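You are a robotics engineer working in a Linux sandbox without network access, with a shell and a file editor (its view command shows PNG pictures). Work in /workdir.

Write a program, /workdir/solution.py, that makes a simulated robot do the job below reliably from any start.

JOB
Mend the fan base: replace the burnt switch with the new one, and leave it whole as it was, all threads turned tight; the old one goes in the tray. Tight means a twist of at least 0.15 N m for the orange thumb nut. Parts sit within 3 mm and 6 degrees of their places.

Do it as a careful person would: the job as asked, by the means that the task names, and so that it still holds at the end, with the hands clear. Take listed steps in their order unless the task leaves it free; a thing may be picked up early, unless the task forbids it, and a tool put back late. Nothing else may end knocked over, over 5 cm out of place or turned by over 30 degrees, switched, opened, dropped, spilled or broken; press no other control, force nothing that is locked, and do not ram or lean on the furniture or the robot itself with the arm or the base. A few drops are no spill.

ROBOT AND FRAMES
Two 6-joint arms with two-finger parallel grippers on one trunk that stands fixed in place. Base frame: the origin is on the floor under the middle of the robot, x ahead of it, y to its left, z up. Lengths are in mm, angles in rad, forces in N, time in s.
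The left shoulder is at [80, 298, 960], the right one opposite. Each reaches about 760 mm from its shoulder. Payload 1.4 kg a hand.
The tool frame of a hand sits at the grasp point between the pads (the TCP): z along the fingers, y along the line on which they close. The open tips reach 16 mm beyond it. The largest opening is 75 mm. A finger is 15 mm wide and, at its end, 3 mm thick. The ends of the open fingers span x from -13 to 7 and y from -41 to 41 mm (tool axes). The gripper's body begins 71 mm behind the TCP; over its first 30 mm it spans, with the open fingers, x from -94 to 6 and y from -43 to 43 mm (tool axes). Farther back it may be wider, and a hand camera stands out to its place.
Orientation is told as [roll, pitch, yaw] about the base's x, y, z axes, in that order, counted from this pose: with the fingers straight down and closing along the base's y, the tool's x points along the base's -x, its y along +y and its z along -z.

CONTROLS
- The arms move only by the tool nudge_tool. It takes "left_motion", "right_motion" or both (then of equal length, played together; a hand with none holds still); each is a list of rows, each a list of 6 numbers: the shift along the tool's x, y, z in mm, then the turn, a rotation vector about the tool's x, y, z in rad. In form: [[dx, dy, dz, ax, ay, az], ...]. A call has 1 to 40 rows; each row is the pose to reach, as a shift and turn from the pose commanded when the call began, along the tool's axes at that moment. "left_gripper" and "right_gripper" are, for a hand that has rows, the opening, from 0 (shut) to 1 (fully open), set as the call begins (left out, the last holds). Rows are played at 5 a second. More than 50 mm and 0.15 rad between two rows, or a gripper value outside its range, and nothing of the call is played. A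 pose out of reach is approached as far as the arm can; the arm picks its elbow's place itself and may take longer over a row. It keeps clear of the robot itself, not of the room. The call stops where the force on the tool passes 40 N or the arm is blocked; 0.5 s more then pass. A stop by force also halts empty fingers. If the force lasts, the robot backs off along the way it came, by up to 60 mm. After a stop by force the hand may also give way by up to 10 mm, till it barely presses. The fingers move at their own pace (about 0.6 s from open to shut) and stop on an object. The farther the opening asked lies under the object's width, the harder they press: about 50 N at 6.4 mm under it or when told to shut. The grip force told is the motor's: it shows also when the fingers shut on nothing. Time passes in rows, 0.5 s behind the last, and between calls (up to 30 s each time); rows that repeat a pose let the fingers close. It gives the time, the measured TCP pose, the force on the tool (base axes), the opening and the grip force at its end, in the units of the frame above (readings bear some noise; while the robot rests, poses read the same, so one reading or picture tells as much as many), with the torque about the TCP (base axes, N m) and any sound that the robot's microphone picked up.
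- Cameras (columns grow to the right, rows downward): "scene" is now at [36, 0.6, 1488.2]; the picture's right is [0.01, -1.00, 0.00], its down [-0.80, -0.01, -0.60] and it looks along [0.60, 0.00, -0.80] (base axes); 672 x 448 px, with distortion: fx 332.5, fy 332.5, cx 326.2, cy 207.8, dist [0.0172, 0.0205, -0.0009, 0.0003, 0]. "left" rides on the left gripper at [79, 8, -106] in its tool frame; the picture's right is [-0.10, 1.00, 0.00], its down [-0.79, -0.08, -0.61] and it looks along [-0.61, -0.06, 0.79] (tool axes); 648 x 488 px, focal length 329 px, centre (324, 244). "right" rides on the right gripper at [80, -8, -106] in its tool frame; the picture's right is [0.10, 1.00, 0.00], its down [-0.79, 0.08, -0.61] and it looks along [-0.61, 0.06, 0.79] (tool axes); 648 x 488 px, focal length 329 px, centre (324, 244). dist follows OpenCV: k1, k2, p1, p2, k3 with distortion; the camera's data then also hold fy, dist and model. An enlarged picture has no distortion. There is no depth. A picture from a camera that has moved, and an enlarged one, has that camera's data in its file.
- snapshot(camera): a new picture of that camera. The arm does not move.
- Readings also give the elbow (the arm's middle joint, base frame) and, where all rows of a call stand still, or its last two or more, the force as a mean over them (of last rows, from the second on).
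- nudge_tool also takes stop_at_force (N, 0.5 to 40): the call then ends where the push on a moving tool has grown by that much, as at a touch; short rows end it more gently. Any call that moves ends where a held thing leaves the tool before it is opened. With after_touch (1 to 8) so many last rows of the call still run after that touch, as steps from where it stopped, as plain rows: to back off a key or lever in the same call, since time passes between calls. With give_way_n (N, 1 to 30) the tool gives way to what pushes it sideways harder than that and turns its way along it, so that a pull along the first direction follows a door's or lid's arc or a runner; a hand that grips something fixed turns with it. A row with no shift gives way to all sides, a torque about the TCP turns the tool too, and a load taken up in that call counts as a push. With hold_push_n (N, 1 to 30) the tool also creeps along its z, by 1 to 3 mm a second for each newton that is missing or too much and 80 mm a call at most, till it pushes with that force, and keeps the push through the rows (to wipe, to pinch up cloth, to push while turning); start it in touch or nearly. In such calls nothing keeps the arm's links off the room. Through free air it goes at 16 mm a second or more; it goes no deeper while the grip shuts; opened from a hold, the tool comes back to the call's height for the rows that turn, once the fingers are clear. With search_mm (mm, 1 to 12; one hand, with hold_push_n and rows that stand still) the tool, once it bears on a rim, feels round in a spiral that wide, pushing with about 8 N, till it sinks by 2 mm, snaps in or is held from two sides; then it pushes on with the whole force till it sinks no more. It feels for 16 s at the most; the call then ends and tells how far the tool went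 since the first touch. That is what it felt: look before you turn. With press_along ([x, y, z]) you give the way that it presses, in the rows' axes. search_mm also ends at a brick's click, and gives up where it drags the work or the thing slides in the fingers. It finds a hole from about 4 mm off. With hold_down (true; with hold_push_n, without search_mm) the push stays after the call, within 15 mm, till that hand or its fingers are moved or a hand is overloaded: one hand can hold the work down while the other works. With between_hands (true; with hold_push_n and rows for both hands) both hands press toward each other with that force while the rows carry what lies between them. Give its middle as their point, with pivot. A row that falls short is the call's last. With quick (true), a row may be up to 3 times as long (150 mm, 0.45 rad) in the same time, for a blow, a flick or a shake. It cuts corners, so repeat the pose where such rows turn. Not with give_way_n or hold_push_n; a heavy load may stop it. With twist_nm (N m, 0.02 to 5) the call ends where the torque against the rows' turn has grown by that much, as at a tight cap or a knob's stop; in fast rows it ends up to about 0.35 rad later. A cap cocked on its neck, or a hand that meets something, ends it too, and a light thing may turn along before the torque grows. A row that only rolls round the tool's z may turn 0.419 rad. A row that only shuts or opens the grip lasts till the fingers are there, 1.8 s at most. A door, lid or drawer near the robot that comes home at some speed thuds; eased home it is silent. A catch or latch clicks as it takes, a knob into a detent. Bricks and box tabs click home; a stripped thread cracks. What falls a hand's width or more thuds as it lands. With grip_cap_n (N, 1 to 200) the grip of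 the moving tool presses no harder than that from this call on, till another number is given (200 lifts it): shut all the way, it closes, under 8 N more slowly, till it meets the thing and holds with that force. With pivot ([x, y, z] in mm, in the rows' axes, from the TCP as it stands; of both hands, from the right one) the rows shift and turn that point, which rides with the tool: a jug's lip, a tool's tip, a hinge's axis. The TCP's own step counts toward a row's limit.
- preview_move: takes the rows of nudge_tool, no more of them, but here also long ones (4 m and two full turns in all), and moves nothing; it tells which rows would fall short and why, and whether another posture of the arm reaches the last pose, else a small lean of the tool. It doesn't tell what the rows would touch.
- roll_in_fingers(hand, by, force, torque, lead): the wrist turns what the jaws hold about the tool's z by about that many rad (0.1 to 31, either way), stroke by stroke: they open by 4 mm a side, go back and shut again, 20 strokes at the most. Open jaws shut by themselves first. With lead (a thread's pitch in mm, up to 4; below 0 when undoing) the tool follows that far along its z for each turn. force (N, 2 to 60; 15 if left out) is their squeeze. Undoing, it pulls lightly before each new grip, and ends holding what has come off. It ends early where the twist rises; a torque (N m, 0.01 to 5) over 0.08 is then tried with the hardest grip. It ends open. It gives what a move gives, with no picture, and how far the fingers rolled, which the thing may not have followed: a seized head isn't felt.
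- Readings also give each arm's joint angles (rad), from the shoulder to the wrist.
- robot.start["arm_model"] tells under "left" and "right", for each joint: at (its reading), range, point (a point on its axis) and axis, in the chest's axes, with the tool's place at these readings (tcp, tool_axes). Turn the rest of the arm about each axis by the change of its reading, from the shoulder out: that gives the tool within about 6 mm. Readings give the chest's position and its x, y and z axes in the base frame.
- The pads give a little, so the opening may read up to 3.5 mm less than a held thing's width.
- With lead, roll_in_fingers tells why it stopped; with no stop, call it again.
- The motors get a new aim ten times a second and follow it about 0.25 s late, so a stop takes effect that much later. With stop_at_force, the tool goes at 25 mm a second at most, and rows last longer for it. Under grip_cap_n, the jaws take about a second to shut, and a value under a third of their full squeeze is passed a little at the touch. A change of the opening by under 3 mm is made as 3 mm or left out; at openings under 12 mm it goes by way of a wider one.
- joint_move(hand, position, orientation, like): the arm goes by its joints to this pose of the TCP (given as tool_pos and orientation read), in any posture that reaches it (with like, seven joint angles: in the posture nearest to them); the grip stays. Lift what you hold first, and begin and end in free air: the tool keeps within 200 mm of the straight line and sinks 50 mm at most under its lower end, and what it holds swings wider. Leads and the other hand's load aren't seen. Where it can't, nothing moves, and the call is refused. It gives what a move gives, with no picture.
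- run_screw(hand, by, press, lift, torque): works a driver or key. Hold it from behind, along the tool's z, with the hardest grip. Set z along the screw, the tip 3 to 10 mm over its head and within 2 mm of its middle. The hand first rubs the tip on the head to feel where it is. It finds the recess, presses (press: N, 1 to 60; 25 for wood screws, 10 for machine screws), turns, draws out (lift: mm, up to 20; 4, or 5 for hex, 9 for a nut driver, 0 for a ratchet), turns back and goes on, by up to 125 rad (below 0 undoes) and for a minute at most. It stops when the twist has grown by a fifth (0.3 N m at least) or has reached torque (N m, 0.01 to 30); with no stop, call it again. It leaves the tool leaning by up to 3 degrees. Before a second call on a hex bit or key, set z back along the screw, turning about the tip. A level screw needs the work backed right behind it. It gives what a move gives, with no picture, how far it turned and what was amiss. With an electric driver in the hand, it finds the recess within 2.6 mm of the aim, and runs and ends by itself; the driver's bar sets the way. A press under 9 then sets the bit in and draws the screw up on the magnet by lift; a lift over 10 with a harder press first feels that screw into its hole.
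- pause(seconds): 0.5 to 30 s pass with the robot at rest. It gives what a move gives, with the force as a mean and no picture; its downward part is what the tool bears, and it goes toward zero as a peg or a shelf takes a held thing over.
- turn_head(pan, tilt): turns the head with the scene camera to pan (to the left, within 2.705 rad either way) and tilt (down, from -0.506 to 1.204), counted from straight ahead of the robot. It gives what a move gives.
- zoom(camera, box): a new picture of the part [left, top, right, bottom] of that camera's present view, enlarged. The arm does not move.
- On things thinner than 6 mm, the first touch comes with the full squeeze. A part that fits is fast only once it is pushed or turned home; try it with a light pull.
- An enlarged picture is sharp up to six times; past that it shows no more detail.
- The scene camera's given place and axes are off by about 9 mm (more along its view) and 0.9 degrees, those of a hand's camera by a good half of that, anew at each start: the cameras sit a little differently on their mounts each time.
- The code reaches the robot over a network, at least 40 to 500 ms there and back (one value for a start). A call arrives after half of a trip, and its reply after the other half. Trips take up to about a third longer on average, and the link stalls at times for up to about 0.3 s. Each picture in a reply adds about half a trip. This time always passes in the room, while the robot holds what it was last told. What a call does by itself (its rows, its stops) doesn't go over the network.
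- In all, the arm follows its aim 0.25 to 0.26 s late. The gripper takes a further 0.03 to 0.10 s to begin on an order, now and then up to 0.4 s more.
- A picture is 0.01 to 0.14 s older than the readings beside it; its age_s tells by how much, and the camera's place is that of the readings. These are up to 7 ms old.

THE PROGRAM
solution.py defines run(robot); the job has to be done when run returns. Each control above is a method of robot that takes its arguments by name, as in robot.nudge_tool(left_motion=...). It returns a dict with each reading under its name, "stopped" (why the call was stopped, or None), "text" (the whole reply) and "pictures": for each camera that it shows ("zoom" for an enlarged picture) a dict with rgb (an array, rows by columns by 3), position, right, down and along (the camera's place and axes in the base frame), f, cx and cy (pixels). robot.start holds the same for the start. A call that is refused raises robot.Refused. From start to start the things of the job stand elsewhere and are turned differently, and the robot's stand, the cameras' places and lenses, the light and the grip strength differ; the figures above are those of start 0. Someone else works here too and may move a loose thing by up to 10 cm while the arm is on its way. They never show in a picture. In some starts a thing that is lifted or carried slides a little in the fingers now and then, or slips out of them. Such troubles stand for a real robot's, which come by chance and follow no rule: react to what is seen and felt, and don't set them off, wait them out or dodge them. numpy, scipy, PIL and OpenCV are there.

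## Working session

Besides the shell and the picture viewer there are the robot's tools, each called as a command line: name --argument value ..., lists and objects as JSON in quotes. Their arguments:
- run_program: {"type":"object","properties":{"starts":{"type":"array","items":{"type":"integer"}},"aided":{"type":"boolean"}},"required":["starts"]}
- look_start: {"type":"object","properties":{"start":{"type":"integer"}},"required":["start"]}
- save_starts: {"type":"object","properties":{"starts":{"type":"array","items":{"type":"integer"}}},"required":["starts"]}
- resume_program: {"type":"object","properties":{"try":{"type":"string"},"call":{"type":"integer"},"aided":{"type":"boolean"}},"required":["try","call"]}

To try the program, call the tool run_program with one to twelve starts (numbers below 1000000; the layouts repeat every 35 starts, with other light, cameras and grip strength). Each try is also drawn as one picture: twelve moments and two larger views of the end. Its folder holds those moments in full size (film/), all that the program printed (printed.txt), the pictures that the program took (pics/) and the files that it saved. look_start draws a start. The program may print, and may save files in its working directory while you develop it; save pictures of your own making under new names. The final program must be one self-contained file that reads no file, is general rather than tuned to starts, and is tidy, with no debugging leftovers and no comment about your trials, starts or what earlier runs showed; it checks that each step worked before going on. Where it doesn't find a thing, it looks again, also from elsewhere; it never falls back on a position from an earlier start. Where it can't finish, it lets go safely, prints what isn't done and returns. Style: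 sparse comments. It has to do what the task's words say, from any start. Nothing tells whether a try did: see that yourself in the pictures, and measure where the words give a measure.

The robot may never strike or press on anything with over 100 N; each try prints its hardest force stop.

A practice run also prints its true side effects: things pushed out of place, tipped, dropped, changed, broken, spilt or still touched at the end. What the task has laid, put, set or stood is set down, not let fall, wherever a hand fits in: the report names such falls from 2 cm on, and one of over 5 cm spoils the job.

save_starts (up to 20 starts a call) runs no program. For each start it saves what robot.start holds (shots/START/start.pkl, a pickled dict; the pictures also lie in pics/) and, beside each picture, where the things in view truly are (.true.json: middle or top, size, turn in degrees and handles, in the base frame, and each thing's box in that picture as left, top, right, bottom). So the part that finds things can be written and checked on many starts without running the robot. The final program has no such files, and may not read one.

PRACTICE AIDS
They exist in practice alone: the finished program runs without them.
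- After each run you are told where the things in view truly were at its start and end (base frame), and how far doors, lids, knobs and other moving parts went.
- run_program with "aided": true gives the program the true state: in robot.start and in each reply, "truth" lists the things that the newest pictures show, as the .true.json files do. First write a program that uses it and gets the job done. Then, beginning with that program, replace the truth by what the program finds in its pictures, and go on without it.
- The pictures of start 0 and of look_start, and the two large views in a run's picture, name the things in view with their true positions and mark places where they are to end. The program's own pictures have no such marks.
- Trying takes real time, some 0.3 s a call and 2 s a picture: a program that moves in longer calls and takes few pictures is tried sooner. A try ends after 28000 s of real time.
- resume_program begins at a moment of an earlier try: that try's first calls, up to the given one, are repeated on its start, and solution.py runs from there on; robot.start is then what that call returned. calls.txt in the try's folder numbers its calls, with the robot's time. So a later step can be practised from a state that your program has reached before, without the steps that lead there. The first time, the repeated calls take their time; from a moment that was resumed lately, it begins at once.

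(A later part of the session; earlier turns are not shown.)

```bash
cd /workdir; cat src/e_parts.py src/f_arm.py
```

```text
# ---------------------------------------------------------------- the things

STUDS = [(-56., 68.), (56., -68.)]
HALF_TURN = pose(rz(np.pi))
SOCKET = pose(rz(-np.pi / 2), (0, -4, 39))
X_AXIS, Y_AXIS = np.eye(3)[:2]


def housing_shape():
    outer, inner = outline(90, 100, 80, 20), outline(86.8, 96.8, 80, 18.4)
    solids = walls(outer, inner, 62) + [block(90, 100, 12, 24, cut=20), block(105, 135, 0, 12), block(23, 54, 24, 30.7),
                                        block(9, 12.5, 30, 39, (0, -4)), post(4.8, 30, 50, (0, 19))]
    marks = Edges().loop(outer, 1, 'pale').loop(inner, -1, 'pale').loop(outline(105, 135, 12), 1, 'orange', 8)
    marks.loop(outline(23, 54, 30.7), -1, 'pale', 6).loop(outline(9.05, 12.55, 39, at=(0, -4)), 1, step=2)
    for x in (1, -1):
        solids.append(block(22, 16, 12, 66, (0, 116 * x)))
        for y in (1, -1):
            solids += [post(5.8, 24, 76, (56 * x, 68 * y)), post(5.4, 24, 66 if x == y else 60, (33 * x, 46 * y))]
            marks.ring(np.array([56 * x, 68 * y, 76]), 6, 1, 'pale', 12)
    return Shape([(s, None) for s in solids] + [(prism(2.95, 76, 88.7, at, 0.6, 12), 'orange') for at in STUDS], 2, marks)


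def switch_shape(body, top, button):
    """The origin is under the middle of the body, x along the button, with the plug below."""
    along = pose(ry(np.pi / 2), (0, 0, 8))
    plug = Solid(np.r_[outline(8.2, 4.1, 0.5), outline(8.2, 4.1, -5.7), outline(7.1, 3, -7.1)])
    return Shape([(block(11, 8, 0, 16), body), (block(10.15, 8.2, 12.2, 16.3, (1.15, 0)), top), (plug, 'dark'),
                  (prism(4.55, 15.3, 23.2, bevel=0.8).at(along), button), (prism(2.1, 10, 16, n=8).at(along), top)], 1.5)


def cover_shape():
    marks = Edges()
    for x, y in STUDS:
        marks.ring(np.array([x, y, 0]), 4.5, 0, n=12)
    return Shape([(block(85.5, 95.5, -4, 0, cut=17.7), 'dark'), (block(18.5, 56, -1, 41), 'dark')], 4, marks)


def battery_shape():
    return Shape([(block(12, 48.5, 0, 52), 'dark'), (block(8.1, 40, 51, 52.2), 'orange')], 3)


def carrier_shape():
    marks = Edges().ring(np.array([33, 46, 0]), 3.8, 0, n=12).ring(np.array([-33, -46, 0]), 3.8, 0, n=12)
    return Shape([(block(42, 58, -3, 0), 'dark'), (block(15.3, 52, -1, 11), 'dark')], 4, marks)


def tray_shape():
    rim = outline(60.3, 45.5, 28, 7)
    solids = walls(rim, outline(55, 40, 28, 6), 28) + [block(56, 41, 0, 4, cut=6)]
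    return Shape([(s, None) for s in solids], 4, Edges().loop(rim, 1, 'red'))


def leaflet_shape():
    a, b, c, d = [-96, 210, 2], [-96, -210, 2], [55, -210, 265], [55, 210, 265]
    marks = Edges().line(a, b, UP, n=24).line(b, c, Y_AXIS, n=16).line(c, d, -UP, n=24).line(d, a, -Y_AXIS, n=16)
    return Shape([(Solid([a, b, c, d, [97, 210, 0], [97, -210, 0]]), None)], 4, marks)


class Thing:
    """Something in the room; pose is where it was last seen or put."""

    def __init__(self, name, shape, at=None):
        self.name, self.shape, self.pose = name, shape, at

    @property
    def solids(self):
        return [] if self.pose is None else placed(self.shape.solids, self.pose)

    @property
    def middle(self):
        return apply(self.pose, self.shape.middle)


class Part(Thing):
    """A thing that is carried.

    downs: the directions that may point down when it lies. holds: for each way of gripping it, the point between
    the pads, the line on which they close, the width there and how far ahead of the TCP that point lies.
    twins: how many turns about its z look alike. lift: how far it goes straight up from its seat.
    mouth: how high it stands when it just misses its seat. push: the force that seats it."""

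    def __init__(self, name, shape, colour, downs, holds, squeeze, lift, mouth, push, twins=1, step=10 * DEG):
        super().__init__(name, shape)
        self.colour, self.twins, self.step = colour, twins, step
        self.squeeze, self.lift, self.mouth, self.push = squeeze, lift, mouth, push
        self.holds, self.small = holds, shape.radius < 30
        self.skin = np.concatenate([s.skin(6 if self.small else 16) for s in shape.solids])
        self.home = self.arm = self.in_hand = self.width = None
        self.reserved = []
        self.seated, self.lost, self.turns = True, False, 0.
        self.rests, self.slack = zip(*[self.resting(unit(down)) for down in downs])
        self.ring = round(2 * np.pi / step)
        grips, widths = [], []
        for point, axis, width, ahead in holds:
            for y in (axis, -axis):
                for angle in np.arange(self.ring) * step:
                    z = rot(y * angle) @ (X_AXIS if y[2] else -UP)
                    R = np.c_[np.cross(y, z), y, z]
                    grips.append(pose(R, point - R @ [1, 0, ahead]))
                    widths.append(width)
        self.grips, self.widths = np.array(grips), np.array(widths)
        self.usable = np.array([clearance(apply(G, hand_skin('left', self.opening(w))), shape.solids, 5) > 1
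                                for G, w in zip(grips, widths)])

    def opening(self, width):
        return min(75., width + (14 if self.small else 22))

    def resting(self, down):
        """Its pose when it lies on the face nearest to down, and how far off that it may be let go."""
        hull = Solid(self.shape.corners)
        normal = hull.planes[(hull.planes[:, :3] @ down).argmax(), :3]
        R = swing(normal, -UP)
        centre = max(self.shape.solids, key=lambda s: np.ptp(s.corners, axis=0).prod()).middle
        P = (self.shape.corners - centre) @ R.T
        height = -P[:, 2].min()
        foot = ConvexHull(P[P[:, 2] < 0.4 - height, :2])
        return pose(R, height * UP - R @ centre), 0.55 * np.arctan2(-foot.equations[:, 2].max(), height)

    def slack_at(self, T):
        return self.slack[np.argmax([rest[2, :3] @ T[2, :3] for rest in self.rests])]

    def grip_centre(self, axis):
        return np.array(max(self.holds, key=lambda hold: abs(hold[1] @ axis))[0], float)

    def matches(self, view, fit, blockers=()):
        """Whether a fit shows this part."""
        if fit.count < 20 or fit.share < 0.3:
            return False
        like = likeness(view, self.shape, fit.T, blockers)
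        trace('matches', self, fit, like)  # DEV
        return like > (0.25 if self.colour == 'dark' else 0.45)

    def nearest_twin(self, T, like):
        return min((T @ pose(rz(2 * np.pi * k / self.twins)) for k in range(self.twins)), key=lambda W: gap(W, like)[1])


def make_switch(name, shape, colour):
    holds = [((0, 0, 8.5), Y_AXIS, 16, 12.5), ((6.1, 0, 8), X_AXIS, 34, 12.5), ((0, 0, 4.6), UP, 23.3, 12.5)]
    return Part(name, shape, colour, [-UP, Y_AXIS, -Y_AXIS, UP, -X_AXIS], holds, 30, 45, 7.1, 28, step=5 * DEG)


def make_nut(name):
    holds = [((0, 0, 7.5), rz(a) @ X_AXIS, 25.5, 12.) for a in (0, 60 * DEG, 120 * DEG)] + [((0, 0, 7.5), UP, 15, 8.)]
    side = rz(np.pi / 2 + np.pi / 16) @ X_AXIS
    return Part(name, Shape([(prism(12.75, 0, 15), 'orange')], 2.5), 'orange', [-UP, UP, side], holds, 20, 30, 8.7, 4, 12, 5 * DEG)


def make_cover():
    return Part('cover', cover_shape(), 'dark', [-UP], [((0, 0, 25), X_AXIS, 37, 0.)], 40, 55, 12.7, 8, 2)


def make_battery():
    holds = [((0, 0, 32), X_AXIS, 24, 2.), ((0, 0, 26), UP, 52, 8.)]
    return Part('battery', battery_shape(), 'dark', [-UP, X_AXIS, -X_AXIS, Y_AXIS, -Y_AXIS], holds, 40, 40, 11, 25, 2)


def make_carrier():
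    return Part('carrier', carrier_shape(), 'dark', [-UP], [((0, 0, 6), X_AXIS, 30.6, 13.)], 40, 40, 6, 8, 2)


def make_stack():
    """The battery, sitting so tight in its carrier that they move as one."""
    battery, carrier = battery_shape(), carrier_shape()
    shape = Shape(battery.pieces + carrier.pieces, 3.5, carrier.marks)
    return Part('battery with carrier', shape, 'dark', [-UP], [((0, 0, 32), X_AXIS, 24, 2.)], 40, 40, 6, 8, 2)


# ---------------------------------------------------------------- one arm

STIFFNESS = 2.2


class Arm:
    """Moves an arm by true poses. Its readings are off by joint angles and a shift, which pictures keep track of."""

    def __init__(self, robot, hand):
        self.robot, self.hand = robot, hand
        self.mount = TOLD_MOUNT[hand]
        self.error = np.zeros(9)
        self.doubt = np.diag(np.square([.02, .02, .02, .04, .04, .04, 8, 8, 11]))
        self.fixed_at = None
        self.trim = np.zeros(6)
        self.heard = ''
        self.resting = False
        self.aim, self.shunned = None, []
        self.take(robot.start)
        self.cmd = self.reading

    def take(self, reply):
        h = self.hand
        self.reply = reply  # DEV
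        self.reading = pose(Rotation.from_euler('xyz', reply[h + '_orientation']).as_matrix() @ FINGERS_DOWN, reply[h + '_tool_pos'])
        self.width = reply[h + '_width']
        self.force = np.array(reply.get(h + '_mean force', reply[h + '_wrist_force']), float)
        self.torque = np.array(reply[h + '_ft_torque'], float)
        self.heard += reply.get('heard') or ''

    def true_of(self, reading):
        return shift(*self.error[6:]) @ forward(self.hand, solve_arm(self.hand, reading) + self.error[:6])

    def joints_for(self, T, least_bend=0.):
        return solve_arm(self.hand, shift(*-self.error[6:]) @ T, least_bend) - self.error[:6]

    def pose_at(self, q):
        return shift(*self.error[6:]) @ forward(self.hand, q + self.error[:6])

    def reading_for(self, T):
        return forward(self.hand, self.joints_for(T))

    @property
    def pose(self):
        return self.true_of(self.reading)

    def spare(self, T):
        """The least travel that any joint has left at a pose; negative out of reach."""
        q = self.joints_for(T)
        return np.minimum(q - Q_LOW, Q_HIGH - q).min(-1)

    def rows(self, commands):
        return {self.hand + '_motion': [untwist(inv(self.cmd) @ P).tolist() for P in commands]}

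    def send(self, commands, grip=None, **options):
        if grip is not None:
            options[self.hand + '_gripper'] = float(np.clip(grip / 75, 0, 1))
        self.resting = False
        for i in range(0, len(commands), 40):
            part = commands[i:i + 40]
            reply = self.robot.nudge_tool(**self.rows(part), **options)
            self.take(reply)
            short = any(key.startswith(self.hand) and 'out of reach' in key for key in reply)
            self.cmd = part[-1]
            trace('send', self, len(part), grip, options)  # DEV
            if reply['stopped'] or short:
                self.cmd, self.trim = self.reading, np.zeros(6)
                raise Trouble(f"the {self.hand} arm: {reply['stopped'] or 'out of reach'}")

    def follow(self, poses, grip=None, wait=0, rest=0, step=25., turn=0.12, **options):
        """Goes through true poses on straight lines, after wait rows and before rest rows of standing still."""
        commands, last = [self.cmd] * wait, self.cmd
        for T in poses:
            R = self.reading_for(T)
            commands += between(last, pose(rot(self.trim[3:]) @ R[:3, :3], R[:3, 3] + self.trim[:3]), step, turn)
            last = commands[-1]
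        self.send(commands + [last] * rest, grip, **options)

    def shut(self, force):
        self.send([self.cmd] * 2, 0, grip_cap_n=force)

    def open(self, width):
        self.send([self.cmd] * 2, width)

    def miss(self, T):
        now = self.pose
        return np.r_[T[:3, 3] - now[:3, 3], rotvec(T[:3, :3] @ now[:3, :3].T)]

    def settle(self, T, near=0.7, tries=4):
        """Goes to a pose and trims the command until the readings agree with it."""
        self.follow([T], rest=1)
        for _ in range(tries):
            miss = self.miss(T)
            if np.linalg.norm(miss[:3]) < near and np.linalg.norm(miss[3:]) < near * 1.2 * DEG:
                break
            self.trim = np.clip(self.trim + 0.8 * miss, *np.outer([-1, 1], [12, 12, 12, .06, .06, .06]))
            self.follow([T])

    def sink(self, T, depth, push, step=2., steer=0.5):
        """Goes down from T in steps until the upward force reaches push; gives the pose then aimed at."""
        for down in np.arange(step, depth + step, step):
            self.follow([raised(T, -down)])
            if self.force[2] > push:
                break
            self.trim[:2] += steer * self.miss(T)[:2]
        return raised(T, -down)

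    def relax(self, bears=0.):
        """Moves the command up or down until about that upward force is left."""
        self.send([raised(self.cmd, np.clip((self.force[2] - bears) / STIFFNESS, -15, 15))])

    def picture(self, box=None):
        if box is None:
            view = View(self.robot.snapshot(camera=self.hand)['pictures'][self.hand])
        else:
            view = View(self.robot.zoom(camera=self.hand, box=box)['pictures']['zoom'])
        self.reading = view.reading = view.told @ inv(TOLD_MOUNT[self.hand])
        view.cam = self.pose @ self.mount
        view.hand = placed(hand_solids(self.width), inv(self.mount))
        return view

    def close_up(self, P, margin):
        """An enlarged picture of some points in the room."""
        frame = copy.copy(self.frame)
        frame.cam = self.pose @ self.mount
        return self.picture(frame.box(P, margin))

    def calibrate(self, view):
        self.frame = view
        for _ in range(3):
            mount, share = find_mount(view, self.hand, self.width)
            trace('mount', self, mount, share)  # DEV
            if share > 0.5:
                self.mount = mount
                return True
            view = self.picture()
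        return False

    def sight(self, view, shape, place, blockers, loose=np.zeros((6, 6)), good=lambda fit: fit.count > 40 and fit.share > 0.4):
        """Corrects the arm's error by a thing in the view, whose place is known but for the covariance loose.

        Gives where the thing then is, or None if it is not seen."""
        doubt = self.doubt.copy()
        if self.fixed_at is not None:
            d, a = gap(self.fixed_at, view.reading)
            doubt += np.diag(np.square([.003] * 6 + [0.7] * 3)) * (0.2 + min(d / 100 + a, 3.))
        tool = self.true_of(view.reading)
        q = solve_arm(self.hand, view.reading) + self.error[:6]
        J = -adjoint(inv(place) @ tool) @ np.c_[jacobian(self.hand, q), np.r_[tool[:3, :3].T, np.zeros((3, 3))]]
        own, back = J @ doubt @ J.T, inv(tool @ self.mount)
        fit = track(view, shape, back @ place, own + loose, placed(blockers, back))
        trace('sight', self, view, fit, back @ place, shape)  # DEV
        if not good(fit):
            return None
        place = place @ twist(loose @ np.linalg.solve(own + loose, untwist(inv(back @ place) @ fit.T)))
        for _ in range(3):
            seen = self.true_of(view.reading) @ self.mount @ fit.T
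            self.error += doubt @ J.T @ np.linalg.solve(own, untwist(inv(place) @ seen))
        noise = np.linalg.inv(fit.info + 1e-9 * np.eye(6)) + loose + 1e-3 * own
        self.doubt = np.linalg.inv(np.linalg.inv(doubt) + J.T @ np.linalg.solve(noise, J))
        self.fixed_at = view.reading
        view.cam = self.true_of(view.reading) @ self.mount
        return place
```

```bash
cd /workdir; cat src/g_room.py
```

```text
# ---------------------------------------------------------------- what is where

CELL = 2.
MAP_X, MAP_Y = np.arange(60, 860, CELL), np.arange(-820, 820, CELL)


def cells(P):
    """The map's cells under some points."""
    i, j = np.round((P[..., 0] - MAP_X[0]) / CELL).astype(int), np.round((P[..., 1] - MAP_Y[0]) / CELL).astype(int)
    return np.clip(i, 0, len(MAP_X) - 1), np.clip(j, 0, len(MAP_Y) - 1)


def footprint(solids):
    mask = np.zeros((len(MAP_X), len(MAP_Y)), np.uint8)
    for s in solids:
        cv2.fillConvexPoly(mask, cv2.convexHull(np.column_stack(cells(s.corners)[::-1]).astype(np.int32)), 1)
    return mask > 0


def blobs(mask, least=4):
    """The middles and areas of a mask's patches, the largest first."""
    _, _, stats, middles = cv2.connectedComponentsWithStats(mask.astype(np.uint8))
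    return sorted([(m, s[4]) for m, s in zip(middles[1:], stats[1:]) if s[4] >= least], key=lambda b: -b[1])


def patches(mask, least, thinnest=4):
    """The separate parts of a mask on the map that have at least that area."""
    labels, _ = ndimage.label(ndimage.binary_opening(mask, iterations=thinnest) if thinnest else mask)
    return [labels == k for k in np.flatnonzero(np.bincount(labels.ravel()) * CELL ** 2 >= least) if k]


def slab(P, height):
    """An upright solid over level points."""
    corners = cv2.approxPolyDP(cv2.convexHull(P[:, :2].astype(np.float32)), 2, True)[:, 0]
    return Solid([(x, y, P[0, 2] + z) for x, y in corners for z in (0, height)])


class Terrain:
    """The height of the table and of what stands on it."""

    def __init__(self, table, solids):
        self.widened = {}
        self.heights = np.full((len(MAP_X), len(MAP_Y)), table, np.float32)
        for s in solids:
            i, j = np.nonzero(footprint([s]))
            roof = s.planes[s.planes[:, 2] > 0.1]
            z = (-(np.c_[MAP_X[i], MAP_Y[j]] @ roof[:, :2].T + roof[:, 3]) / roof[:, 2]).min(1)
            self.heights[i, j] = np.maximum(self.heights[i, j], np.minimum(z, s.corners[:, 2].max()))

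    def above(self, P, margin):
        """How high points are over all that is within the margin sideways."""
        if margin not in self.widened:
            disc = cv2.getStructuringElement(cv2.MORPH_ELLIPSE, (2 * round(margin / CELL) + 1,) * 2)
            self.widened[margin] = cv2.dilate(self.heights, disc)
        return P[..., 2] - self.widened[margin][cells(P)]

    def gaps(self, poses, skin, margin):
        """The same for the lowest point of a skin, at each of many poses."""
        chunks = np.array_split(poses, 1 + len(poses) * len(skin) // 500000)
        return np.concatenate([self.above(skin @ T[:, :3, :3].transpose(0, 2, 1) + T[:, None, :3, 3], margin).min(1) for T in chunks])


class Room:
    """Keeps track of the things, by the head's camera and the hands'."""

    def __init__(self, robot):
        self.robot = robot
        self.arms = [Arm(robot, hand) for hand in SIDE]
        self.head = np.eye(4)
        self.frame = None
        self.table = shoulder('left')[2]
        self.bare = self.top = np.zeros((len(MAP_X), len(MAP_Y)), bool)
        self.base, self.tray = Thing('fan base', housing_shape()), Thing('tray', tray_shape())
        self.leaflet = Thing('leaflet', leaflet_shape())
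        self.clutter = []
        self.nuts = [make_nut('near thumb nut'), make_nut('far thumb nut')]
        self.cover, self.battery, self.carrier, self.stack = make_cover(), make_battery(), make_carrier(), make_stack()
        self.core = [self.stack]
        self.burnt = make_switch('burnt switch', switch_shape('dark', 'dark', 'dark'), 'dark')
        self.new = make_switch('new switch', switch_shape('blue', 'grey', 'red'), 'blue')
        self.new.seated, self.new.lost = False, True

    @property
    def parts(self):
        return self.nuts + [self.cover] + self.core + [self.burnt, self.new]

    def standing(self, but=()):
        """The things whose places are known and that no hand holds."""
        loose = [p for p in self.parts if p.arm is None and not p.lost]
        return [t for t in [self.base, self.tray, self.leaflet] + self.clutter + loose if t not in but]

    def solids(self, but=()):
        return [s for thing in self.standing(but) for s in thing.solids]

    def trunk(self):
        """The robot's fixed parts, which the room's frame misses by as much as it misses the arms."""
        errors = [arm.error[6:] for arm in self.arms if arm.fixed_at is not None]
        return placed(TRUNK, shift(*np.mean(errors or [np.zeros(3)], 0)))

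    def terrain(self, but=()):
        return Terrain(self.table, self.solids(but) + self.trunk())

    def blockers(self, thing=None):
        """What may hide a thing."""
        held = [s for p in self.parts if p.arm and p is not thing for s in placed(p.shape.solids, p.arm.pose @ p.in_hand)]
        return self.solids([thing]) + held

    def robot_solids(self):
        return TRUNK[:1] + TRUNK[2:] + [s for arm in self.arms for s in arm_solids(arm.hand, arm.pose)]

    def support(self, eye, ray, height, solids):
        """The first point on a ray that is no higher than height over the table or anything on it."""
        reach = min([s.entry(eye, ray[None], height)[0] for s in solids] + [(self.table + height - eye[2]) / min(ray[2], -1e-3)])
        return eye + reach * ray

    # ------------------------------------------------------------ the head's camera

    def scene(self, around=None, margin=20):
        if around is None:
            view = self.frame = View(self.robot.snapshot(camera='scene')['pictures']['scene'])
        else:
            view = View(self.robot.zoom(camera='scene', box=self.frame.box(around, margin))['pictures']['zoom'])
        view.cam = view.told @ self.head
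        return view

    def face(self, point):
        eye = self.frame.cam[:3, 3]
        down = np.arctan2(eye[2] - point[2], np.hypot(*point[:2]) - np.hypot(*eye[:2]))
        self.robot.turn_head(pan=float(np.arctan2(point[1], point[0])), tilt=float(np.clip(down - 0.1, 0.5, 1.1)))
        return self.scene()

    def set_base(self, T):
        self.base.pose, self.table = T, T[2, 3]
        for nut, (x, y) in zip(self.nuts, STUDS):
            nut.home = T @ shift(x, y, 80)
        self.cover.home = T @ shift(z=80)
        self.battery.home = self.carrier.home = self.stack.home = T @ shift(z=63)
        self.burnt.home = self.new.home = T @ SOCKET
        for part in self.parts:
            if part.seated:
                part.pose = part.home

    def base_in(self, view, sigmas):
        """The base's fit in a picture of the head's camera, which may be off by the sigmas."""
        T, back = inv(view.cam) @ self.base.pose, inv(view.cam)
        spread = spread_about(inv(T), sigmas) + np.diag(np.square([2, 2, 2, 1e-3, 1e-3, sigmas[3]]))
        return track(view, self.base.shape, T, spread, placed(self.blockers(self.base) + self.robot_solids(), back))

    def spot_base(self, view):
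        """Looks for the base by its two thumb nuts."""
        best = (60, None)
        orange = [uv for uv, _ in blobs(view.tint('orange') > 0, 12)[:6]]
        across = np.subtract(STUDS[1], STUDS[0])
        for first, second in itertools.permutations(orange, 2):
            eye = view.cam[:3, 3]
            a, b = view.on_plane([first, second], eye[2] - 1) - eye
            depth = np.linalg.norm(across) / np.linalg.norm(b - a)
            yaw = np.arctan2(*(b - a)[1::-1]) - np.arctan2(across[1], across[0])
            T = pose(rz(yaw), eye + depth * (a + b) / 2 - 88 * UP)
            if 400 < depth < 900 and T[:2, 0] @ T[:2, 3] > 0:
                self.set_base(T)
                fit = self.base_in(view, [3, 3, 12, .012, .012, .012])
                if fit.share > 0.45 and fit.count > best[0]:
                    best = (fit.count, levelled(view.cam @ fit.T))
        if best[1] is not None:
            self.set_base(best[1])
        return best[1] is not None

    def find_base(self):
        for pan in (None, 0., 0.6, -0.6, 1.2, -1.2):
            if pan is not None:
                self.robot.turn_head(pan=pan, tilt=0.9)
            if not self.spot_base(self.scene()) or not self.spot_base(self.face(self.base.pose[:3, 3])):
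                continue
            view = self.scene(apply(self.base.pose, self.base.shape.corners))
            fit = self.base_in(view, [4, 4, 8, .012, .012, .012])
            if fit.share > 0.45:
                view.cam = pose(swing((view.cam @ fit.T)[:3, 2], UP) @ view.cam[:3, :3], view.cam[:3, 3])
                self.head = inv(view.told) @ view.cam
                self.set_base(levelled(view.cam @ fit.T))
                return
        raise Trouble('the fan base is not to be seen')

    def search_table(self, view, thing, tries, blur):
        """Finds a thing that stands upright near one of the poses, by its marks."""
        back, others = inv(view.cam), placed(self.solids([thing]) + self.robot_solids(), inv(view.cam))
        scores = score_poses(view, thing.shape.marks.thinned(60), back @ tries, blur)
        best = (0.5, None)
        for _ in range(4):
            T = tries[scores.argmax()]
            fit = track(view, thing.shape, back @ T, np.diag(np.square([5, 5, 1.5, .004, .004, .04])), others)
            if fit.count > 20 and fit.share > best[0]:
                best = (fit.share, levelled(view.cam @ fit.T))
            scores[np.linalg.norm(tries[:, :2, 3] - T[:2, 3], axis=1) < 15] = 0
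        trace('search', thing, *best)  # DEV
        if best[1] is not None:
            thing.pose = best[1]
        return best[1] is not None

    def find_tray(self, view):
        for uv, _ in blobs(view.tint('red') > 0, 100)[:3]:
            at = view.on_plane(uv, self.table + 15) - 15 * UP
            tries = shift(*at) @ grid_moves(span(48, 4), span(48, 4), turns=np.arange(0, np.pi, 5 * DEG))
            if np.linalg.norm(at[:2]) < 900 and self.search_table(view, self.tray, tries, 1.5):
                return True
        return False

    def find_leaflet(self, view):
        tries = self.base.pose @ grid_moves(np.arange(180, 420, 7), span(240, 7), turns=span(0.45, 0.03))
        if not self.search_table(view, self.leaflet, tries, 1.5):
            self.leaflet.pose = None
            self.add_clutter(block(60, 350, 0, 265, (230, 0)).at(self.base.pose))

    def add_clutter(self, solid):
        self.clutter.append(Thing('obstacle', Shape([(solid, None)], 9), np.eye(4)))

    def map_table(self, view):
        """Marks where the bare table is seen, and takes other patches on it for low obstacles."""
        P = np.dstack(np.meshgrid(MAP_X, MAP_Y, [self.table], indexing='ij')).reshape(len(MAP_X), -1, 3)
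        uv = view.pixel(P).astype(np.float32)
        hidden = view.mask(self.solids([self.new]) + self.robot_solids(), 2).astype(np.uint8)
        seen = view.inside(uv) & (cv2.remap(hidden, uv, None, cv2.INTER_NEAREST) == 0)
        r, g, b = (cv2.remap(np.ascontiguousarray(c), uv, None, cv2.INTER_LINEAR) for c in view.channels)
        around = seen & (np.linalg.norm(P - self.base.pose[:3, 3], axis=2) < 260)
        warm, green, light = (x - np.median(x[around]) for x in (ratio(r, b), ratio(g, r), np.log(g + 5)))
        bare = seen & (np.abs(warm) < 0.07) & (np.abs(green) < 0.05) & (np.abs(light) < 0.65)
        bare = np.any([patch for patch in patches(bare, 800) if (around & patch).sum() > 200], 0)
        self.top = footprint([slab(P[bare], 1)])
        self.bare = ndimage.binary_fill_holes(bare)
        for hole in patches(self.bare & ~bare, 2200, 0):
            self.bare &= ~hole
        wood = seen & (warm > 0.14) & (light > -0.8) & (green < 0) & ndimage.binary_dilation(self.top, iterations=4)
        for patch in patches(wood, 400, 2):
            if patch.sum() * CELL ** 2 < 12000:
                self.add_clutter(slab(view.on_plane(view.pixel(P[patch]), self.table + 5) - 5 * UP, 11.5))
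        for patch in patches(seen & (green > 0.1) & ~self.top, 8000):
            self.add_clutter(slab(P[patch], 100))

    def survey(self):
        self.find_base()
        view = self.scene()
        self.find_leaflet(view)
        self.find_tray(view)
        self.map_table(view)

    # ------------------------------------------------------------ loose parts

    def hints(self, view, part):
        """Points where a part may lie, by patches of its colour that nothing known accounts for."""
        others = self.solids([part])
        alike = [s for t in self.standing([part]) for s, c in zip(t.solids, t.shape.colours) if c == part.colour or t is self.leaflet]
        robot = self.robot_solids() if not view.hand else TRUNK[:1] + placed(view.hand, view.cam)
        mask = (view.tint(part.colour) > 0) & ~view.mask(alike + robot, 1 if part.colour != 'dark' else 3)
        uv = np.dstack(np.meshgrid(np.arange(view.w), np.arange(view.h)))
        mask &= (self.top | footprint(others))[cells(view.on_plane(uv, self.table + 10))] | view.mask(self.base.solids)
        if part.colour == 'dark':
            mask = ndimage.binary_opening(mask, iterations=1 if part.small else 2)
        found = []
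        for middle, area in blobs(mask)[:40]:
            at = self.support(view.cam[:3, 3], view.cam[:3, :3] @ view.rays(middle), 8 if part.small else 15, others)
            size = area * (apply(inv(view.cam), at)[2] / view.f / part.shape.radius) ** 2
            if 0.08 < size < 6:
                away = 0 if part.pose is None else np.linalg.norm((at - part.middle)[:2])
                found.append((abs(np.log(size / 1.3)) + away / 100, at))
        return [at for _, at in sorted(found, key=lambda pair: pair[0])]

    def unseen(self, view, part):
        """Points, apart from each other, where a part may lie hidden from the head's camera; the likeliest first."""
        P = np.dstack(np.meshgrid(MAP_X[::10], MAP_Y[::10], [0.], indexing='ij')).reshape(-1, 3)
        P[:, 2] = -self.terrain([part]).above(P, 0) + 10
        P = P[self.top[cells(P)] & (P[:, 2] < self.table + 50)]
        back = inv(view.cam)
        P = P[~view.shows(apply(back, P), placed(self.solids([part]) + self.robot_solids(), back))]
        last = self.base.middle if part.pose is None else part.middle
        points = []
        for at in P[np.argsort(np.linalg.norm((P - last)[:, :2], axis=1))]:
            if len(points) < 12 and all(np.linalg.norm(at - other) > 90 for other in points):
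                points.append(at)
        return points

    def recognise(self, view, part, at):
        """The pose of a part that lies about at a point, whichever way up; None if it is not there."""
        back = inv(view.cam)
        others = placed(self.solids([part]) + ([] if view.hand else self.robot_solids()), back)
        tries = []
        for rest in part.rests:
            alike = part.twins if abs(rest[2, 2]) > 0.99 else 1
            for yaw in np.arange(0, 2 * np.pi / alike - 1e-3, (15 if part.small else 10) * DEG):
                R = rz(yaw) @ rest[:3, :3]
                tries.append(back @ pose(R, at - R @ part.shape.middle))
        ray = unit(apply(back, at))
        best = (0, None, 0, 0)
        for T in likely_poses(view, part.shape, tries, others):
            frame = inv(T) @ pose(swing(UP, ray), apply(T, part.shape.middle))
            spread = spread_about(frame, [1.5, 1.5, 5, .15, .15, .12] if part.small else [5, 5, 20, .12, .12, .08])
            fit = track(view, part.shape, T, spread, others)
            like = likeness(view, part.shape, fit.T, others)
            score = like + 0.7 * fit.share
            if fit.count > 20 and like > (0.25 if part.colour == 'dark' else 0.45) and fit.share > 0.3 and score > best[0]:
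                best = (score, view.cam @ fit.T, like, fit.share)
        trace('recognise', part, view, *best)  # DEV
        if best[1] is None or part.pose is None:
            return best[1]
        return part.nearest_twin(best[1], part.pose)

    def lying(self, part, T, within=10 * DEG, slack=9.):
        """The pose at rest on the table that is close to T, if there is one."""
        middle = apply(T, part.shape.middle)
        for rest in part.rests:
            own = -rest[2, :3]
            if part.twins > 2 and abs(own[2]) < 0.5:
                own = -unit(T[2, :3] * [1, 1, 1e-6])
            down, height = T[:3, :3] @ own, apply(rest, part.shape.middle)[2]
            if -down[2] > np.cos(within) and abs(middle[2] - self.table - height) < slack:
                R = swing(down, -UP) @ T[:3, :3]
                return pose(R, np.r_[middle[:2], self.table + height] - R @ part.shape.middle)
        return None
```

```bash
cd /workdir; cat src/h_plan.py src/i_hands.py
```

```text
# ---------------------------------------------------------------- planning

ALL_ROUND = grid_moves(turns=np.arange(24) * 15 * DEG)
STOPOVER = 2.5
# For tight spots: the cost of a grip that is off the middle, shallower, rolled, or begun with less opening.
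GRIP_CHANGES = [(abs(x) / 3 + 0.4 * z + abs(roll) / 0.1 + narrower / 6, shift(x, 0, 12 - z) @ pose(rx(roll)) @ shift(z=-12), narrower)
                for x, z, roll, narrower in itertools.product((0, 3, -3, 6, -6), (0, 2.5), (0, 0.14, -0.14), (0, 6))]


def ease(arm, terrain, tools, width, lift):
    """The cost of each tool pose; infinite where the arm cannot come down to it from lift above."""
    cost = np.full(len(tools), np.inf)
    spare = np.minimum(arm.spare(tools), arm.spare(raised(tools, lift)) + 0.02)
    k = np.flatnonzero(spare > 0)
    skin, q = hand_skin(arm.hand, width), arm.joints_for(tools[k])
    tips, body = skin[skin[:, 2] > -12], skin[skin[:, 2] <= -12]
    wrist = tools[k, :3, 3] - tools[k, :3, :3] @ WRIST_TO_TCP
    pitch, azimuth = q[:, 1:4].sum(1) - np.pi / 2, -SIDE[arm.hand] * q[:, 0]
    hinge = wrist - WRIST * np.c_[np.cos(pitch) * np.cos(azimuth), np.cos(pitch) * np.sin(azimuth), -np.sin(pitch)]
    k = k[(np.minimum(terrain.above(wrist, 44), terrain.above(hinge, 44)) > 48) & (terrain.gaps(tools[k], tips, 2) > 0.5)]
    k = k[terrain.gaps(tools[k], body, 2) > 2]
    cost[k] = np.exp(-spare[k] / 0.09) + 0.5 * (terrain.gaps(tools[k], tips, 6) < 0.5)
    for margin, weight in ((6, 1.), (14, 0.5)):
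        cost[k] += weight * np.exp(-np.maximum(terrain.gaps(tools[k], body, margin), -4) / 7)
    for T in arm.shunned:
        like = np.einsum('nij,ij->n', tools[:, :3, :3], T[:3, :3]) > 1 + 2 * np.cos(12 * DEG)
        cost += 1.5 * (like & (np.linalg.norm(tools[:, :3, 3] - T[:3, 3], axis=1) < 40))
    return cost


def leaning(tools):
    return np.arccos(np.clip(-tools[..., 2, 2], -1, 1))


def route(arm, terrain, goal, skin):
    """Tool poses that lead to the goal, as low as they can and clear of everything."""
    start = arm.pose
    first, last = arm.joints_for(start), arm.joints_for(goal)
    count = int(2 + max(gap(start, goal)[0] / 18, np.abs(last - first).max() / 0.09))
    t = np.linspace(0, 1, count)[:, None]
    swept = np.array([arm.pose_at(q) for q in first + t * (last - first)])
    line = start[:3, 3] + t * (goal[:3, 3] - start[:3, 3])
    aside = np.cross(UP, line[-1] - line[0])
    best = (np.inf, None)
    for places in [swept[:, :3, 3]] + [line + bulge * np.sin(np.pi * t) * aside for bulge in (0, .2, -.2, .4, -.4)]:
        path = swept.copy()
        path[:, :3, 3] = places
        for _ in range(2):
            lowest = path[:, 2, 3] + np.maximum(22 - terrain.gaps(path, skin, 20), 0)
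            path[:, 2, 3] = np.minimum(np.maximum.accumulate(lowest), np.maximum.accumulate(lowest[::-1])[::-1])
            q = np.clip(arm.joints_for(path, 0.4), Q_LOW - 0.05, Q_HIGH + 0.05)
            path = np.array([arm.pose_at(row) for row in q])
        steps = np.linalg.norm(np.diff(np.r_[line[:1], path[:, :3, 3], line[-1:]], axis=0), axis=1)
        room = terrain.gaps(path, skin, 10).min()
        cost = steps.sum() + 3 * path[:, 2, 3].mean() + 40 * max(15 - room, 0) + 2 * (steps[0] + steps[-1])
        if room > 3 and np.abs(np.diff(q, axis=0)).max() < 0.35 and cost < best[0]:
            best = (cost, path)
    if best[1] is None:
        arm.shunned.append(goal)
        raise Trouble(f'the {arm.hand} hand finds no free way')
    return list(best[1])


def vantage(room, arm, point, distance, but=()):
    """A tool pose from which the hand's camera looks at a point from about that far."""
    toward = np.arctan2(*(point - shoulder(arm.hand))[1::-1])
    tries, costs = [], []
    for turn, lean, far in itertools.product(span(1.5, 0.25), np.arange(-0.5, 0.7, 0.1), (1, 1.25, 1.5, 1.8, 2.2)):
        R = tool_axes(toward + turn, lean)
        tries.append(pose(R, point - R @ (arm.mount[:3, 3] + far * distance * unit([-0.4, 0, 0.92]))))
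        costs.append(far + 0.1 * abs(turn) + 0.3 * abs(lean))
    tries, terrain = np.array(tries), room.terrain()
    costs += ease(arm, terrain, tries, 75, 0) + 9 * (terrain.gaps(tries, hand_skin(arm.hand, 75), 20) < 25)
    solids = room.solids(but)
    for k in np.argsort(costs)[:(costs < 9).sum()]:
        if not any(s.hides(apply(tries[k], arm.mount[:3, 3]), point[None])[0] for s in solids):
            return tries[k], costs[k]
    return None, np.inf


class Goal:
    """Poses at which a part may end, with their costs; suits tells which tool poses may leave it there."""

    def __init__(self, poses, costs=0., fine=False, suits=None):
        self.poses, self.costs, self.fine, self.suits = np.array(poses), np.zeros(len(poses)) + costs, fine, suits


def free_places(room, part, rests, wish, count):
    """Poses on the bare table, at the spots that cost least by their room and by wish, and those costs."""
    taken = room.solids([part]) + [s for other in room.parts if other is not part for s in other.reserved]
    room_left = ndimage.distance_transform_edt(room.bare & ~footprint(taken)) * CELL
    spots = np.dstack(np.meshgrid(MAP_X[::8], MAP_Y[::8], [room.table], indexing='ij')).reshape(-1, 3)
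    inner = np.ptp(part.shape.corners[:, :2], axis=0).min() / 2
    free = room_left[cells(spots)] - inner
    reach = np.min([np.abs(np.linalg.norm((spots - shoulder(hand))[:, :2], axis=1) - 370) for hand in SIDE], 0)
    brink = ndimage.distance_transform_edt(room.top)[cells(spots)] * CELL - inner
    costs = np.where(free > 12, wish(spots) + np.exp(-free / 30) + 2.5 * np.exp(-brink / 35) + (reach / 260) ** 4, np.inf)
    chosen = []
    for k in np.argsort(costs)[:np.isfinite(costs).sum()]:
        if len(chosen) < count and all(np.linalg.norm(spots[k] - spots[other]) > 40 for other in chosen):
            chosen.append(k)
    poses, prices = [], []
    for rest in rests:
        rest = shift(*-apply(rest, part.shape.middle)[:2]) @ rest
        for k, T in itertools.product(chosen, ALL_ROUND @ rest):
            T = shift(*spots[k]) @ T
            if room_left[cells(apply(T, part.skin))].min() > 8:
                poses.append(T)
                prices.append(costs[k])
    return np.reshape(poses, (-1, 4, 4)), np.array(prices)


class Plan:
    """The cheapest way to get a part to its goal, putting it down in between for another grip or hand if need be."""

    def __init__(self, room, part, goal, but=()):
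        self.room, self.arms, self.part, self.goal = room, room.arms, part, goal
        self.terrain = room.terrain([part, *but])
        self.usable = np.where(part.usable, 0, np.inf)
        self.held = (self.costs(goal.poses, goal.fine, goal.suits) + goal.costs[:, None, None]).min(0, initial=np.inf) + self.usable
        self.stops = None

    def add_stops(self):
        """Works out the cost of going on from each stopover, and lowers that of holding the part by each grip."""
        if self.stops is not None:
            return
        part, ends = self.part, (self.part.middle, self.goal.poses[self.goal.costs.argmin(), :3, 3])
        self.stops, prices = free_places(self.room, part, part.rests[:3], lambda P: sum(np.linalg.norm(P - e, axis=1) for e in ends) / 900, 36)
        self.slack = np.array([part.slack_at(T) for T in self.stops])
        take = self.costs(self.stops)
        rings = take.reshape(len(take), len(self.arms), -1, part.ring)
        give = np.min([np.roll(rings, k, 3).reshape(take.shape) + self.tilting(k * part.step, 0)[:, None, None] for k in range(-2, 3)], 0)
        for _ in range(3):
            self.onward = STOPOVER + prices + (take + self.held).min((1, 2))
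            self.held = np.minimum(self.held, (give + self.onward[:, None, None]).min(0, initial=np.inf) + self.usable)

    def tilting(self, angle, more):
        return np.where(abs(angle) <= self.slack + more, 0.4 * (angle / self.slack) ** 2, np.inf)

    def price(self, arm, tools, opening, fine, suits):
        """The cost of holding the part with the tool at each pose."""
        cost = np.full(len(tools), np.inf)
        k = (np.abs(tools[:, 2, 1]) < 0.45) & (tools[:, 2, 2] < -0.45)
        if suits is not None:
            k &= suits(arm, tools)
        cost[k] = ease(arm, self.terrain, tools[k], opening, self.part.lift if fine else 40)
        return cost + (3 if fine else 0.5) * leaning(tools) ** 2 + 3 * tools[:, 2, 1] ** 2

    def costs(self, poses, fine=False, suits=None, change=np.eye(4), narrower=0):
        """By pose, arm and grip."""
        part = self.part
        costs = np.empty((len(poses), len(self.arms), len(part.grips)))
        for (a, arm), width in itertools.product(enumerate(self.arms), set(part.widths)):
            k = part.widths == width
            tools = (poses[:, None] @ (part.grips[k] @ change)).reshape(-1, 4, 4)
            costs[:, a, k] = self.price(arm, tools, part.opening(width) - narrower, fine, suits).reshape(len(poses), k.sum())
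        return costs + (part.widths != part.widths[0]) * (3 if fine else 0.1)

    def grip(self):
        """The arm, the grip, its width and the opening with which to take the part from where it lies."""
        part = self.part
        take = self.costs(part.pose[None], part.seated)[0]
        if not (take + self.held).min() < (take + self.usable).min() + self.held.min() + STOPOVER:
            self.add_stops()
        best = (np.inf, None)
        for penalty, change, narrower in GRIP_CHANGES[:None if part.small and not part.seated else 1]:
            if penalty + self.held.min() < best[0]:
                costs = self.costs(part.pose[None], part.seated, None, change, narrower)[0] + self.held + penalty
                a, g = np.unravel_index(costs.argmin(), costs.shape)
                if costs[a, g] < best[0]:
                    best = (costs[a, g], self.arms[a], part.grips[g] @ change, part.widths[g], part.opening(part.widths[g]) - narrower)
        if best[1] is None:
            raise Trouble(f'no hand can take the {part.name} to its place')
        trace('plan', self, *best)  # DEV
        return best[1:]

    def place(self):
        """Where to put the part that a hand holds, and whether that is the goal."""
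        part, goal = self.part, self.goal
        grip = inv(part.in_hand)
        ends = self.price(part.arm, goal.poses @ grip, part.opening(part.width), goal.fine, goal.suits) + goal.costs
        best = (ends.min(), goal.poses[ends.argmin()], True)
        if best[0] < self.held.min() + STOPOVER:
            return best[1:]
        self.add_stops()
        for angle in span(2 * part.step, part.step / 2):
            point = shift(*apply(part.in_hand, part.shape.middle))
            tools = self.stops @ grip @ point @ pose(ry(angle)) @ inv(point)
            costs = self.price(part.arm, tools, part.opening(part.width), False, None) + self.tilting(angle, 2 * DEG) + self.onward
            if costs.min(initial=np.inf) < best[0]:
                best = (costs.min(), tools[costs.argmin()] @ part.in_hand, False)
        if not np.isfinite(best[0]):
            raise Trouble(f'there is no place for the {part.name}')
        return best[1:]


def parking(room, part):
    """Places on the table for a part that is taken off the base."""
    def wish(P):
        crowd = sum(np.exp(-(np.linalg.norm(P - t.middle, axis=1) - part.shape.radius) / 70) for t in (room.new, room.tray) if t.pose is not None)
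        return np.linalg.norm(P - part.home[:3, 3], axis=1) / 250 + 2 * crowd

    poses, costs = free_places(room, part, part.rests[:1], wish, 30)
    if len(poses) == 0:
        raise Trouble(f'there is no room for the {part.name}')
    return Goal(poses, costs)


def in_tray(room, part):
    spots = room.tray.pose @ grid_moves((0, -22, 22), zs=[4])
    rests = [shift(*-apply(rest, part.shape.middle)[:2]) @ rest for rest in part.rests]
    return Goal([S @ T @ rest for S in spots for T in ALL_ROUND for rest in rests], np.repeat([0, 0.5, 0.5], len(ALL_ROUND) * len(rests)))


def in_seat(room, part):
    return Goal([part.home @ pose(rz(2 * np.pi * k / part.twins)) for k in range(part.twins)], fine=True)


def stroke_for(room, nut):
    """The arm that turns a nut best, and the tool poses of its anticlockwise stroke."""
    terrain, step = room.terrain([nut]), 8 * DEG
    best = (np.inf, None, None)
    for arm, g in itertools.product(room.arms, range(-8, 7)):
        tools = nut.home @ grid_moves(turns=np.arange(90) * step) @ nut.grips[g % nut.ring]
        costs = ease(arm, terrain, tools, nut.opening(nut.widths[0]), 18) / 2 + 2 * leaning(tools) ** 2
        for i, n in itertools.product(range(45), range(5, 26)):
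            cost = costs[i:i + n].max() + 2 / ((n - 1) * step)
            if cost < best[0]:
                best = (cost, arm, tools[i:i + n])
    if best[1] is None:
        raise Trouble(f'no hand can turn the {nut.name}')
    return best[1:]


def on_stud(room, nut):
    """The nut on its stud, held as a clockwise stroke begins."""
    turner, stroke = stroke_for(room, nut)
    begin = stroke[-1]

    def suits(arm, tools):
        return (arm is turner) & (np.einsum('nij,ij->n', tools[:, :3, :3], begin[:3, :3]) > 1 + 2 * np.cos(4.5 * DEG))

    return Goal(nut.home @ grid_moves(turns=np.arange(90) * 4 * DEG), suits=suits)


# ---------------------------------------------------------------- handling parts

def loose_at(thing, sigmas):
    """The covariance of a thing's pose, from sigmas along and about the room's axes through its middle."""
    return spread_about(inv(thing.pose) @ shift(*thing.middle), sigmas)


class Hands:
    """Finds, takes, carries and puts down parts, with one arm at a time."""

    def __init__(self, room):
        self.room = room

    def load(self, arm):
        return next((part for part in self.room.parts if part.arm is arm), None)

    def travel(self, arm, goal, opening=None):
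        part, skin = self.load(arm), hand_skin(arm.hand, max(arm.width, opening or 0))
        if part:
            skin = np.r_[skin, apply(part.in_hand, part.skin)]
        path = route(arm, self.room.terrain(), goal, skin)
        arm.trim, arm.aim = np.zeros(6), goal
        arm.follow(path[:1] + path + path[-1:] + [goal], opening, rest=1, step=22, turn=0.14)

    def rest(self, arm):
        if not arm.resting:
            self.travel(arm, arm.pose_at(Q_REST))
            arm.resting = True

    def use(self, arm):
        """Gets the other arm out of the way; an arm's first task is to see how it stands to the base."""
        room = self.room
        for other in room.arms:
            if other is not arm:
                self.rest(other)
        if arm.fixed_at is None:
            tool, _ = vantage(room, arm, apply(room.base.pose, [0, 0, 80]), 250, [room.base] + room.parts)
            if tool is not None:
                self.travel(arm, tool, 75)
                if not self.orient(arm):
                    raise Trouble(f'the {arm.hand} hand does not see the base')

    # ------------------------------------------------------------ looking

    def orient(self, arm, view=None):
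        base = self.room.base
        return arm.sight(view or arm.picture(), base.shape, base.pose, self.room.blockers(base)) is not None

    def found(self, part, T):
        level = self.room.lying(part, T)
        part.pose, part.lost = T if level is None else level, False

    def look_for(self, arm, part):
        view = arm.picture()
        self.orient(arm, view)
        for at in self.room.hints(view, part)[:3]:
            T = self.room.recognise(arm.close_up([at], 1.6 * part.shape.radius), part, at)
            if T is not None:
                self.found(part, T)
                return True
        return False

    def look_at(self, point, part):
        """Looks for a part round a point, with the hand that gets the better view."""
        arm, (tool, _) = min(((arm, vantage(self.room, arm, point, 190, [part])) for arm in self.room.arms), key=lambda pair: pair[1][1])
        if tool is None:
            return False
        self.use(arm)
        self.travel(arm, tool, 75)
        return self.look_for(arm, part)

    def search(self, part):
        """Looks for a part with the hand that is out, then with the head, then in the places that the head cannot see."""
        room = self.room
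        if any(self.look_for(arm, part) for arm in room.arms if not arm.resting):
            return
        for arm in room.arms:
            self.rest(arm)
        view = room.scene()
        hints = room.hints(view, part)[:4]
        for at in hints:
            T = room.recognise(room.scene([at], 2 * part.shape.radius), part, at)
            if T is not None:
                self.found(part, T)
                self.look_at(part.middle, part)
                return
        if any(self.look_at(point, part) for point in hints + room.unseen(view, part)):
            return
        raise Trouble(f'the {part.name} is not to be found')

    def locate(self, arm, part, within):
        """Sees just where a part lies that is expected within so many mm."""
        room = self.room
        self.orient(arm)
        view = arm.close_up(apply(part.pose, part.shape.corners), 8 + 2.5 * within)
        level, turn = room.lying(part, part.pose, 2 * DEG, 1) is not None, min(within / part.shape.radius, 0.12)
        loose = loose_at(part, [within, within] + ([0.3, .004, .004] if level else [within, turn, turn]) + [turn])
        blockers = room.blockers(part)
        T = arm.sight(view, part.shape, part.pose, blockers, loose,
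                      lambda fit: part.matches(view, fit, placed(blockers, inv(view.cam))))
        if T is not None:
            level = room.lying(part, T, 4 * DEG, 3)
            part.pose = T if level is None else level
        elif not self.look_for(arm, part):
            part.lost = True
            raise Trouble(f'the {part.name} is not where it was')

    def measure(self, part):
        """Sees how a part sits in the fingers."""
        arm = part.arm
        view = arm.close_up(apply(arm.pose @ part.in_hand, part.shape.corners), 10)
        pads = inv(part.in_hand) @ shift(z=8)
        for wide in (1, 3):
            spread = spread_about(pads, np.array([1.5 * wide, 0.4, 1.5 * wide, .012, .06 * wide, .012]))
            fit = track(view, part.shape, inv(arm.mount) @ part.in_hand, spread)
            trace('measure', part, view, fit)  # DEV
            if part.matches(view, fit):
                part.in_hand = arm.mount @ fit.T
                return True
        return False

    def observe(self, part):
        """Sees how a held part stands to the base."""
        arm, room = part.arm, self.room
        oriented = self.orient(arm)
        self.measure(part)
        return oriented

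    def observe_from_above(self, part, height_doubt=1.5):
        """The same with the head's camera, for a part that hides the base from the hand's."""
        room, T = self.room, part.arm.pose @ part.in_hand
        view = room.scene(np.r_[apply(T, part.shape.corners), apply(room.base.pose, room.base.shape.corners)], 10)
        spread = spread_about(inv(T) @ shift(*T[:3, 3]), [2.5, 2.5, height_doubt, .008, .008, .02])
        back = inv(view.cam)
        fit = track(view, part.shape, back @ T, spread, placed(room.robot_solids(), back))
        trace('above', part, view, fit)  # DEV
        if fit.count > 30 and fit.share > 0.35:
            part.in_hand = inv(part.arm.pose) @ view.cam @ fit.T

    # ------------------------------------------------------------ taking and letting go

    def headroom(self, part, tool):
        """How far the tool has to rise for its tips to be over the part."""
        return apply(part.pose, part.shape.corners)[:, 2].max() - apply(tool, [1, 0, 16])[2] + 4

    def grasp(self, arm, part, width, force=None):
        arm.shut(force or part.squeeze)
        if not -4.5 < arm.width - width < 2.5:
            raise Trouble(f'the fingers missed the {part.name}')

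    def hold(self, arm, part, T, width):
        """Notes that the part, which was at T, is now between the pads."""
        held = inv(arm.pose) @ T
        axis = np.eye(3)[np.abs(held[1, :3]).argmax()] if part.twins < 3 else unit(held[1, :3] * [1, 1, 0] + [0, 0, round(held[1, 2])])
        centre = part.grip_centre(axis)
        R = swing(held[:3, :3] @ axis * np.sign(held[1, :3] @ axis), Y_AXIS) @ held[:3, :3]
        part.in_hand = pose(R, apply(held, centre) * [1, 0, 1] - R @ centre)
        part.arm, part.width, part.seated = arm, width, False

    def take(self, part, arm, grip, width, opening):
        """Picks a part up; False if it lies so far from where it was thought that the grip has to be chosen anew."""
        self.use(arm)
        planned = part.pose
        over = self.headroom(part, planned @ grip)
        self.travel(arm, raised(planned @ grip, over + 22), opening)
        for height, within in ((over, 4), (0, 2)):
            if not part.seated:
                self.locate(arm, part, within)
            elif not self.orient(arm):
                raise Trouble('the base is not to be seen')
            moved, turned_by = gap(planned, part.pose)
            if moved > 7 or turned_by > 7 * DEG:
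                return False
            arm.aim = part.pose @ grip
            arm.settle(raised(arm.aim, height), 1.2 if height else 0.7)
        self.grasp(arm, part, width)
        self.hold(arm, part, part.pose, width)
        arm.follow([raised(arm.aim, part.lift)], rest=1, step=5)
        self.measure(part)
        return True

    def let_go(self, part):
        arm = part.arm
        arm.relax()
        part.pose = arm.pose @ part.in_hand
        arm.open(part.opening(part.width))
        part.arm = None
        arm.follow([raised(arm.pose, self.headroom(part, arm.pose) + 12)], rest=1, step=8)

    def put_down(self, part, target):
        arm, room = part.arm, self.room
        self.travel(arm, raised(target, 25) @ inv(part.in_hand))
        self.observe(part)
        arm.aim = target @ inv(part.in_hand)
        if not np.isfinite(ease(arm, room.terrain(), raised(arm.aim, 3)[None], part.opening(part.width), 20)[0]):
            raise Trouble(f'the {part.name} has slid in the fingers')
        arm.settle(raised(arm.aim, 8), 1.5, 2)
        arm.sink(raised(arm.aim, 8), 30, 3)
        if arm.force[2] < 3 or (arm.pose @ part.in_hand)[2, 3] > target[2, 3] + 9:
            raise Trouble(f'the {part.name} did not meet the table where expected')
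        self.let_go(part)
        level = room.lying(part, part.pose, 25 * DEG)
        part.pose = part.pose if level is None else level
        self.locate(arm, part, 3)

    def recover(self):
        """Gets the hand that is out into free air, and notes if it has lost what it held."""
        for arm in self.room.arms:
            if not arm.resting:
                part = self.load(arm)
                if part:
                    arm.shut(part.squeeze)
                    if abs(arm.width - part.width) > 5:
                        part.pose, part.arm, part.lost = arm.pose @ part.in_hand, None, True
                if not self.load(arm):
                    arm.open(min(75, max(arm.width + 10, 30)))
                arm.follow([raised(arm.pose, 25)], rest=1, step=8)
```

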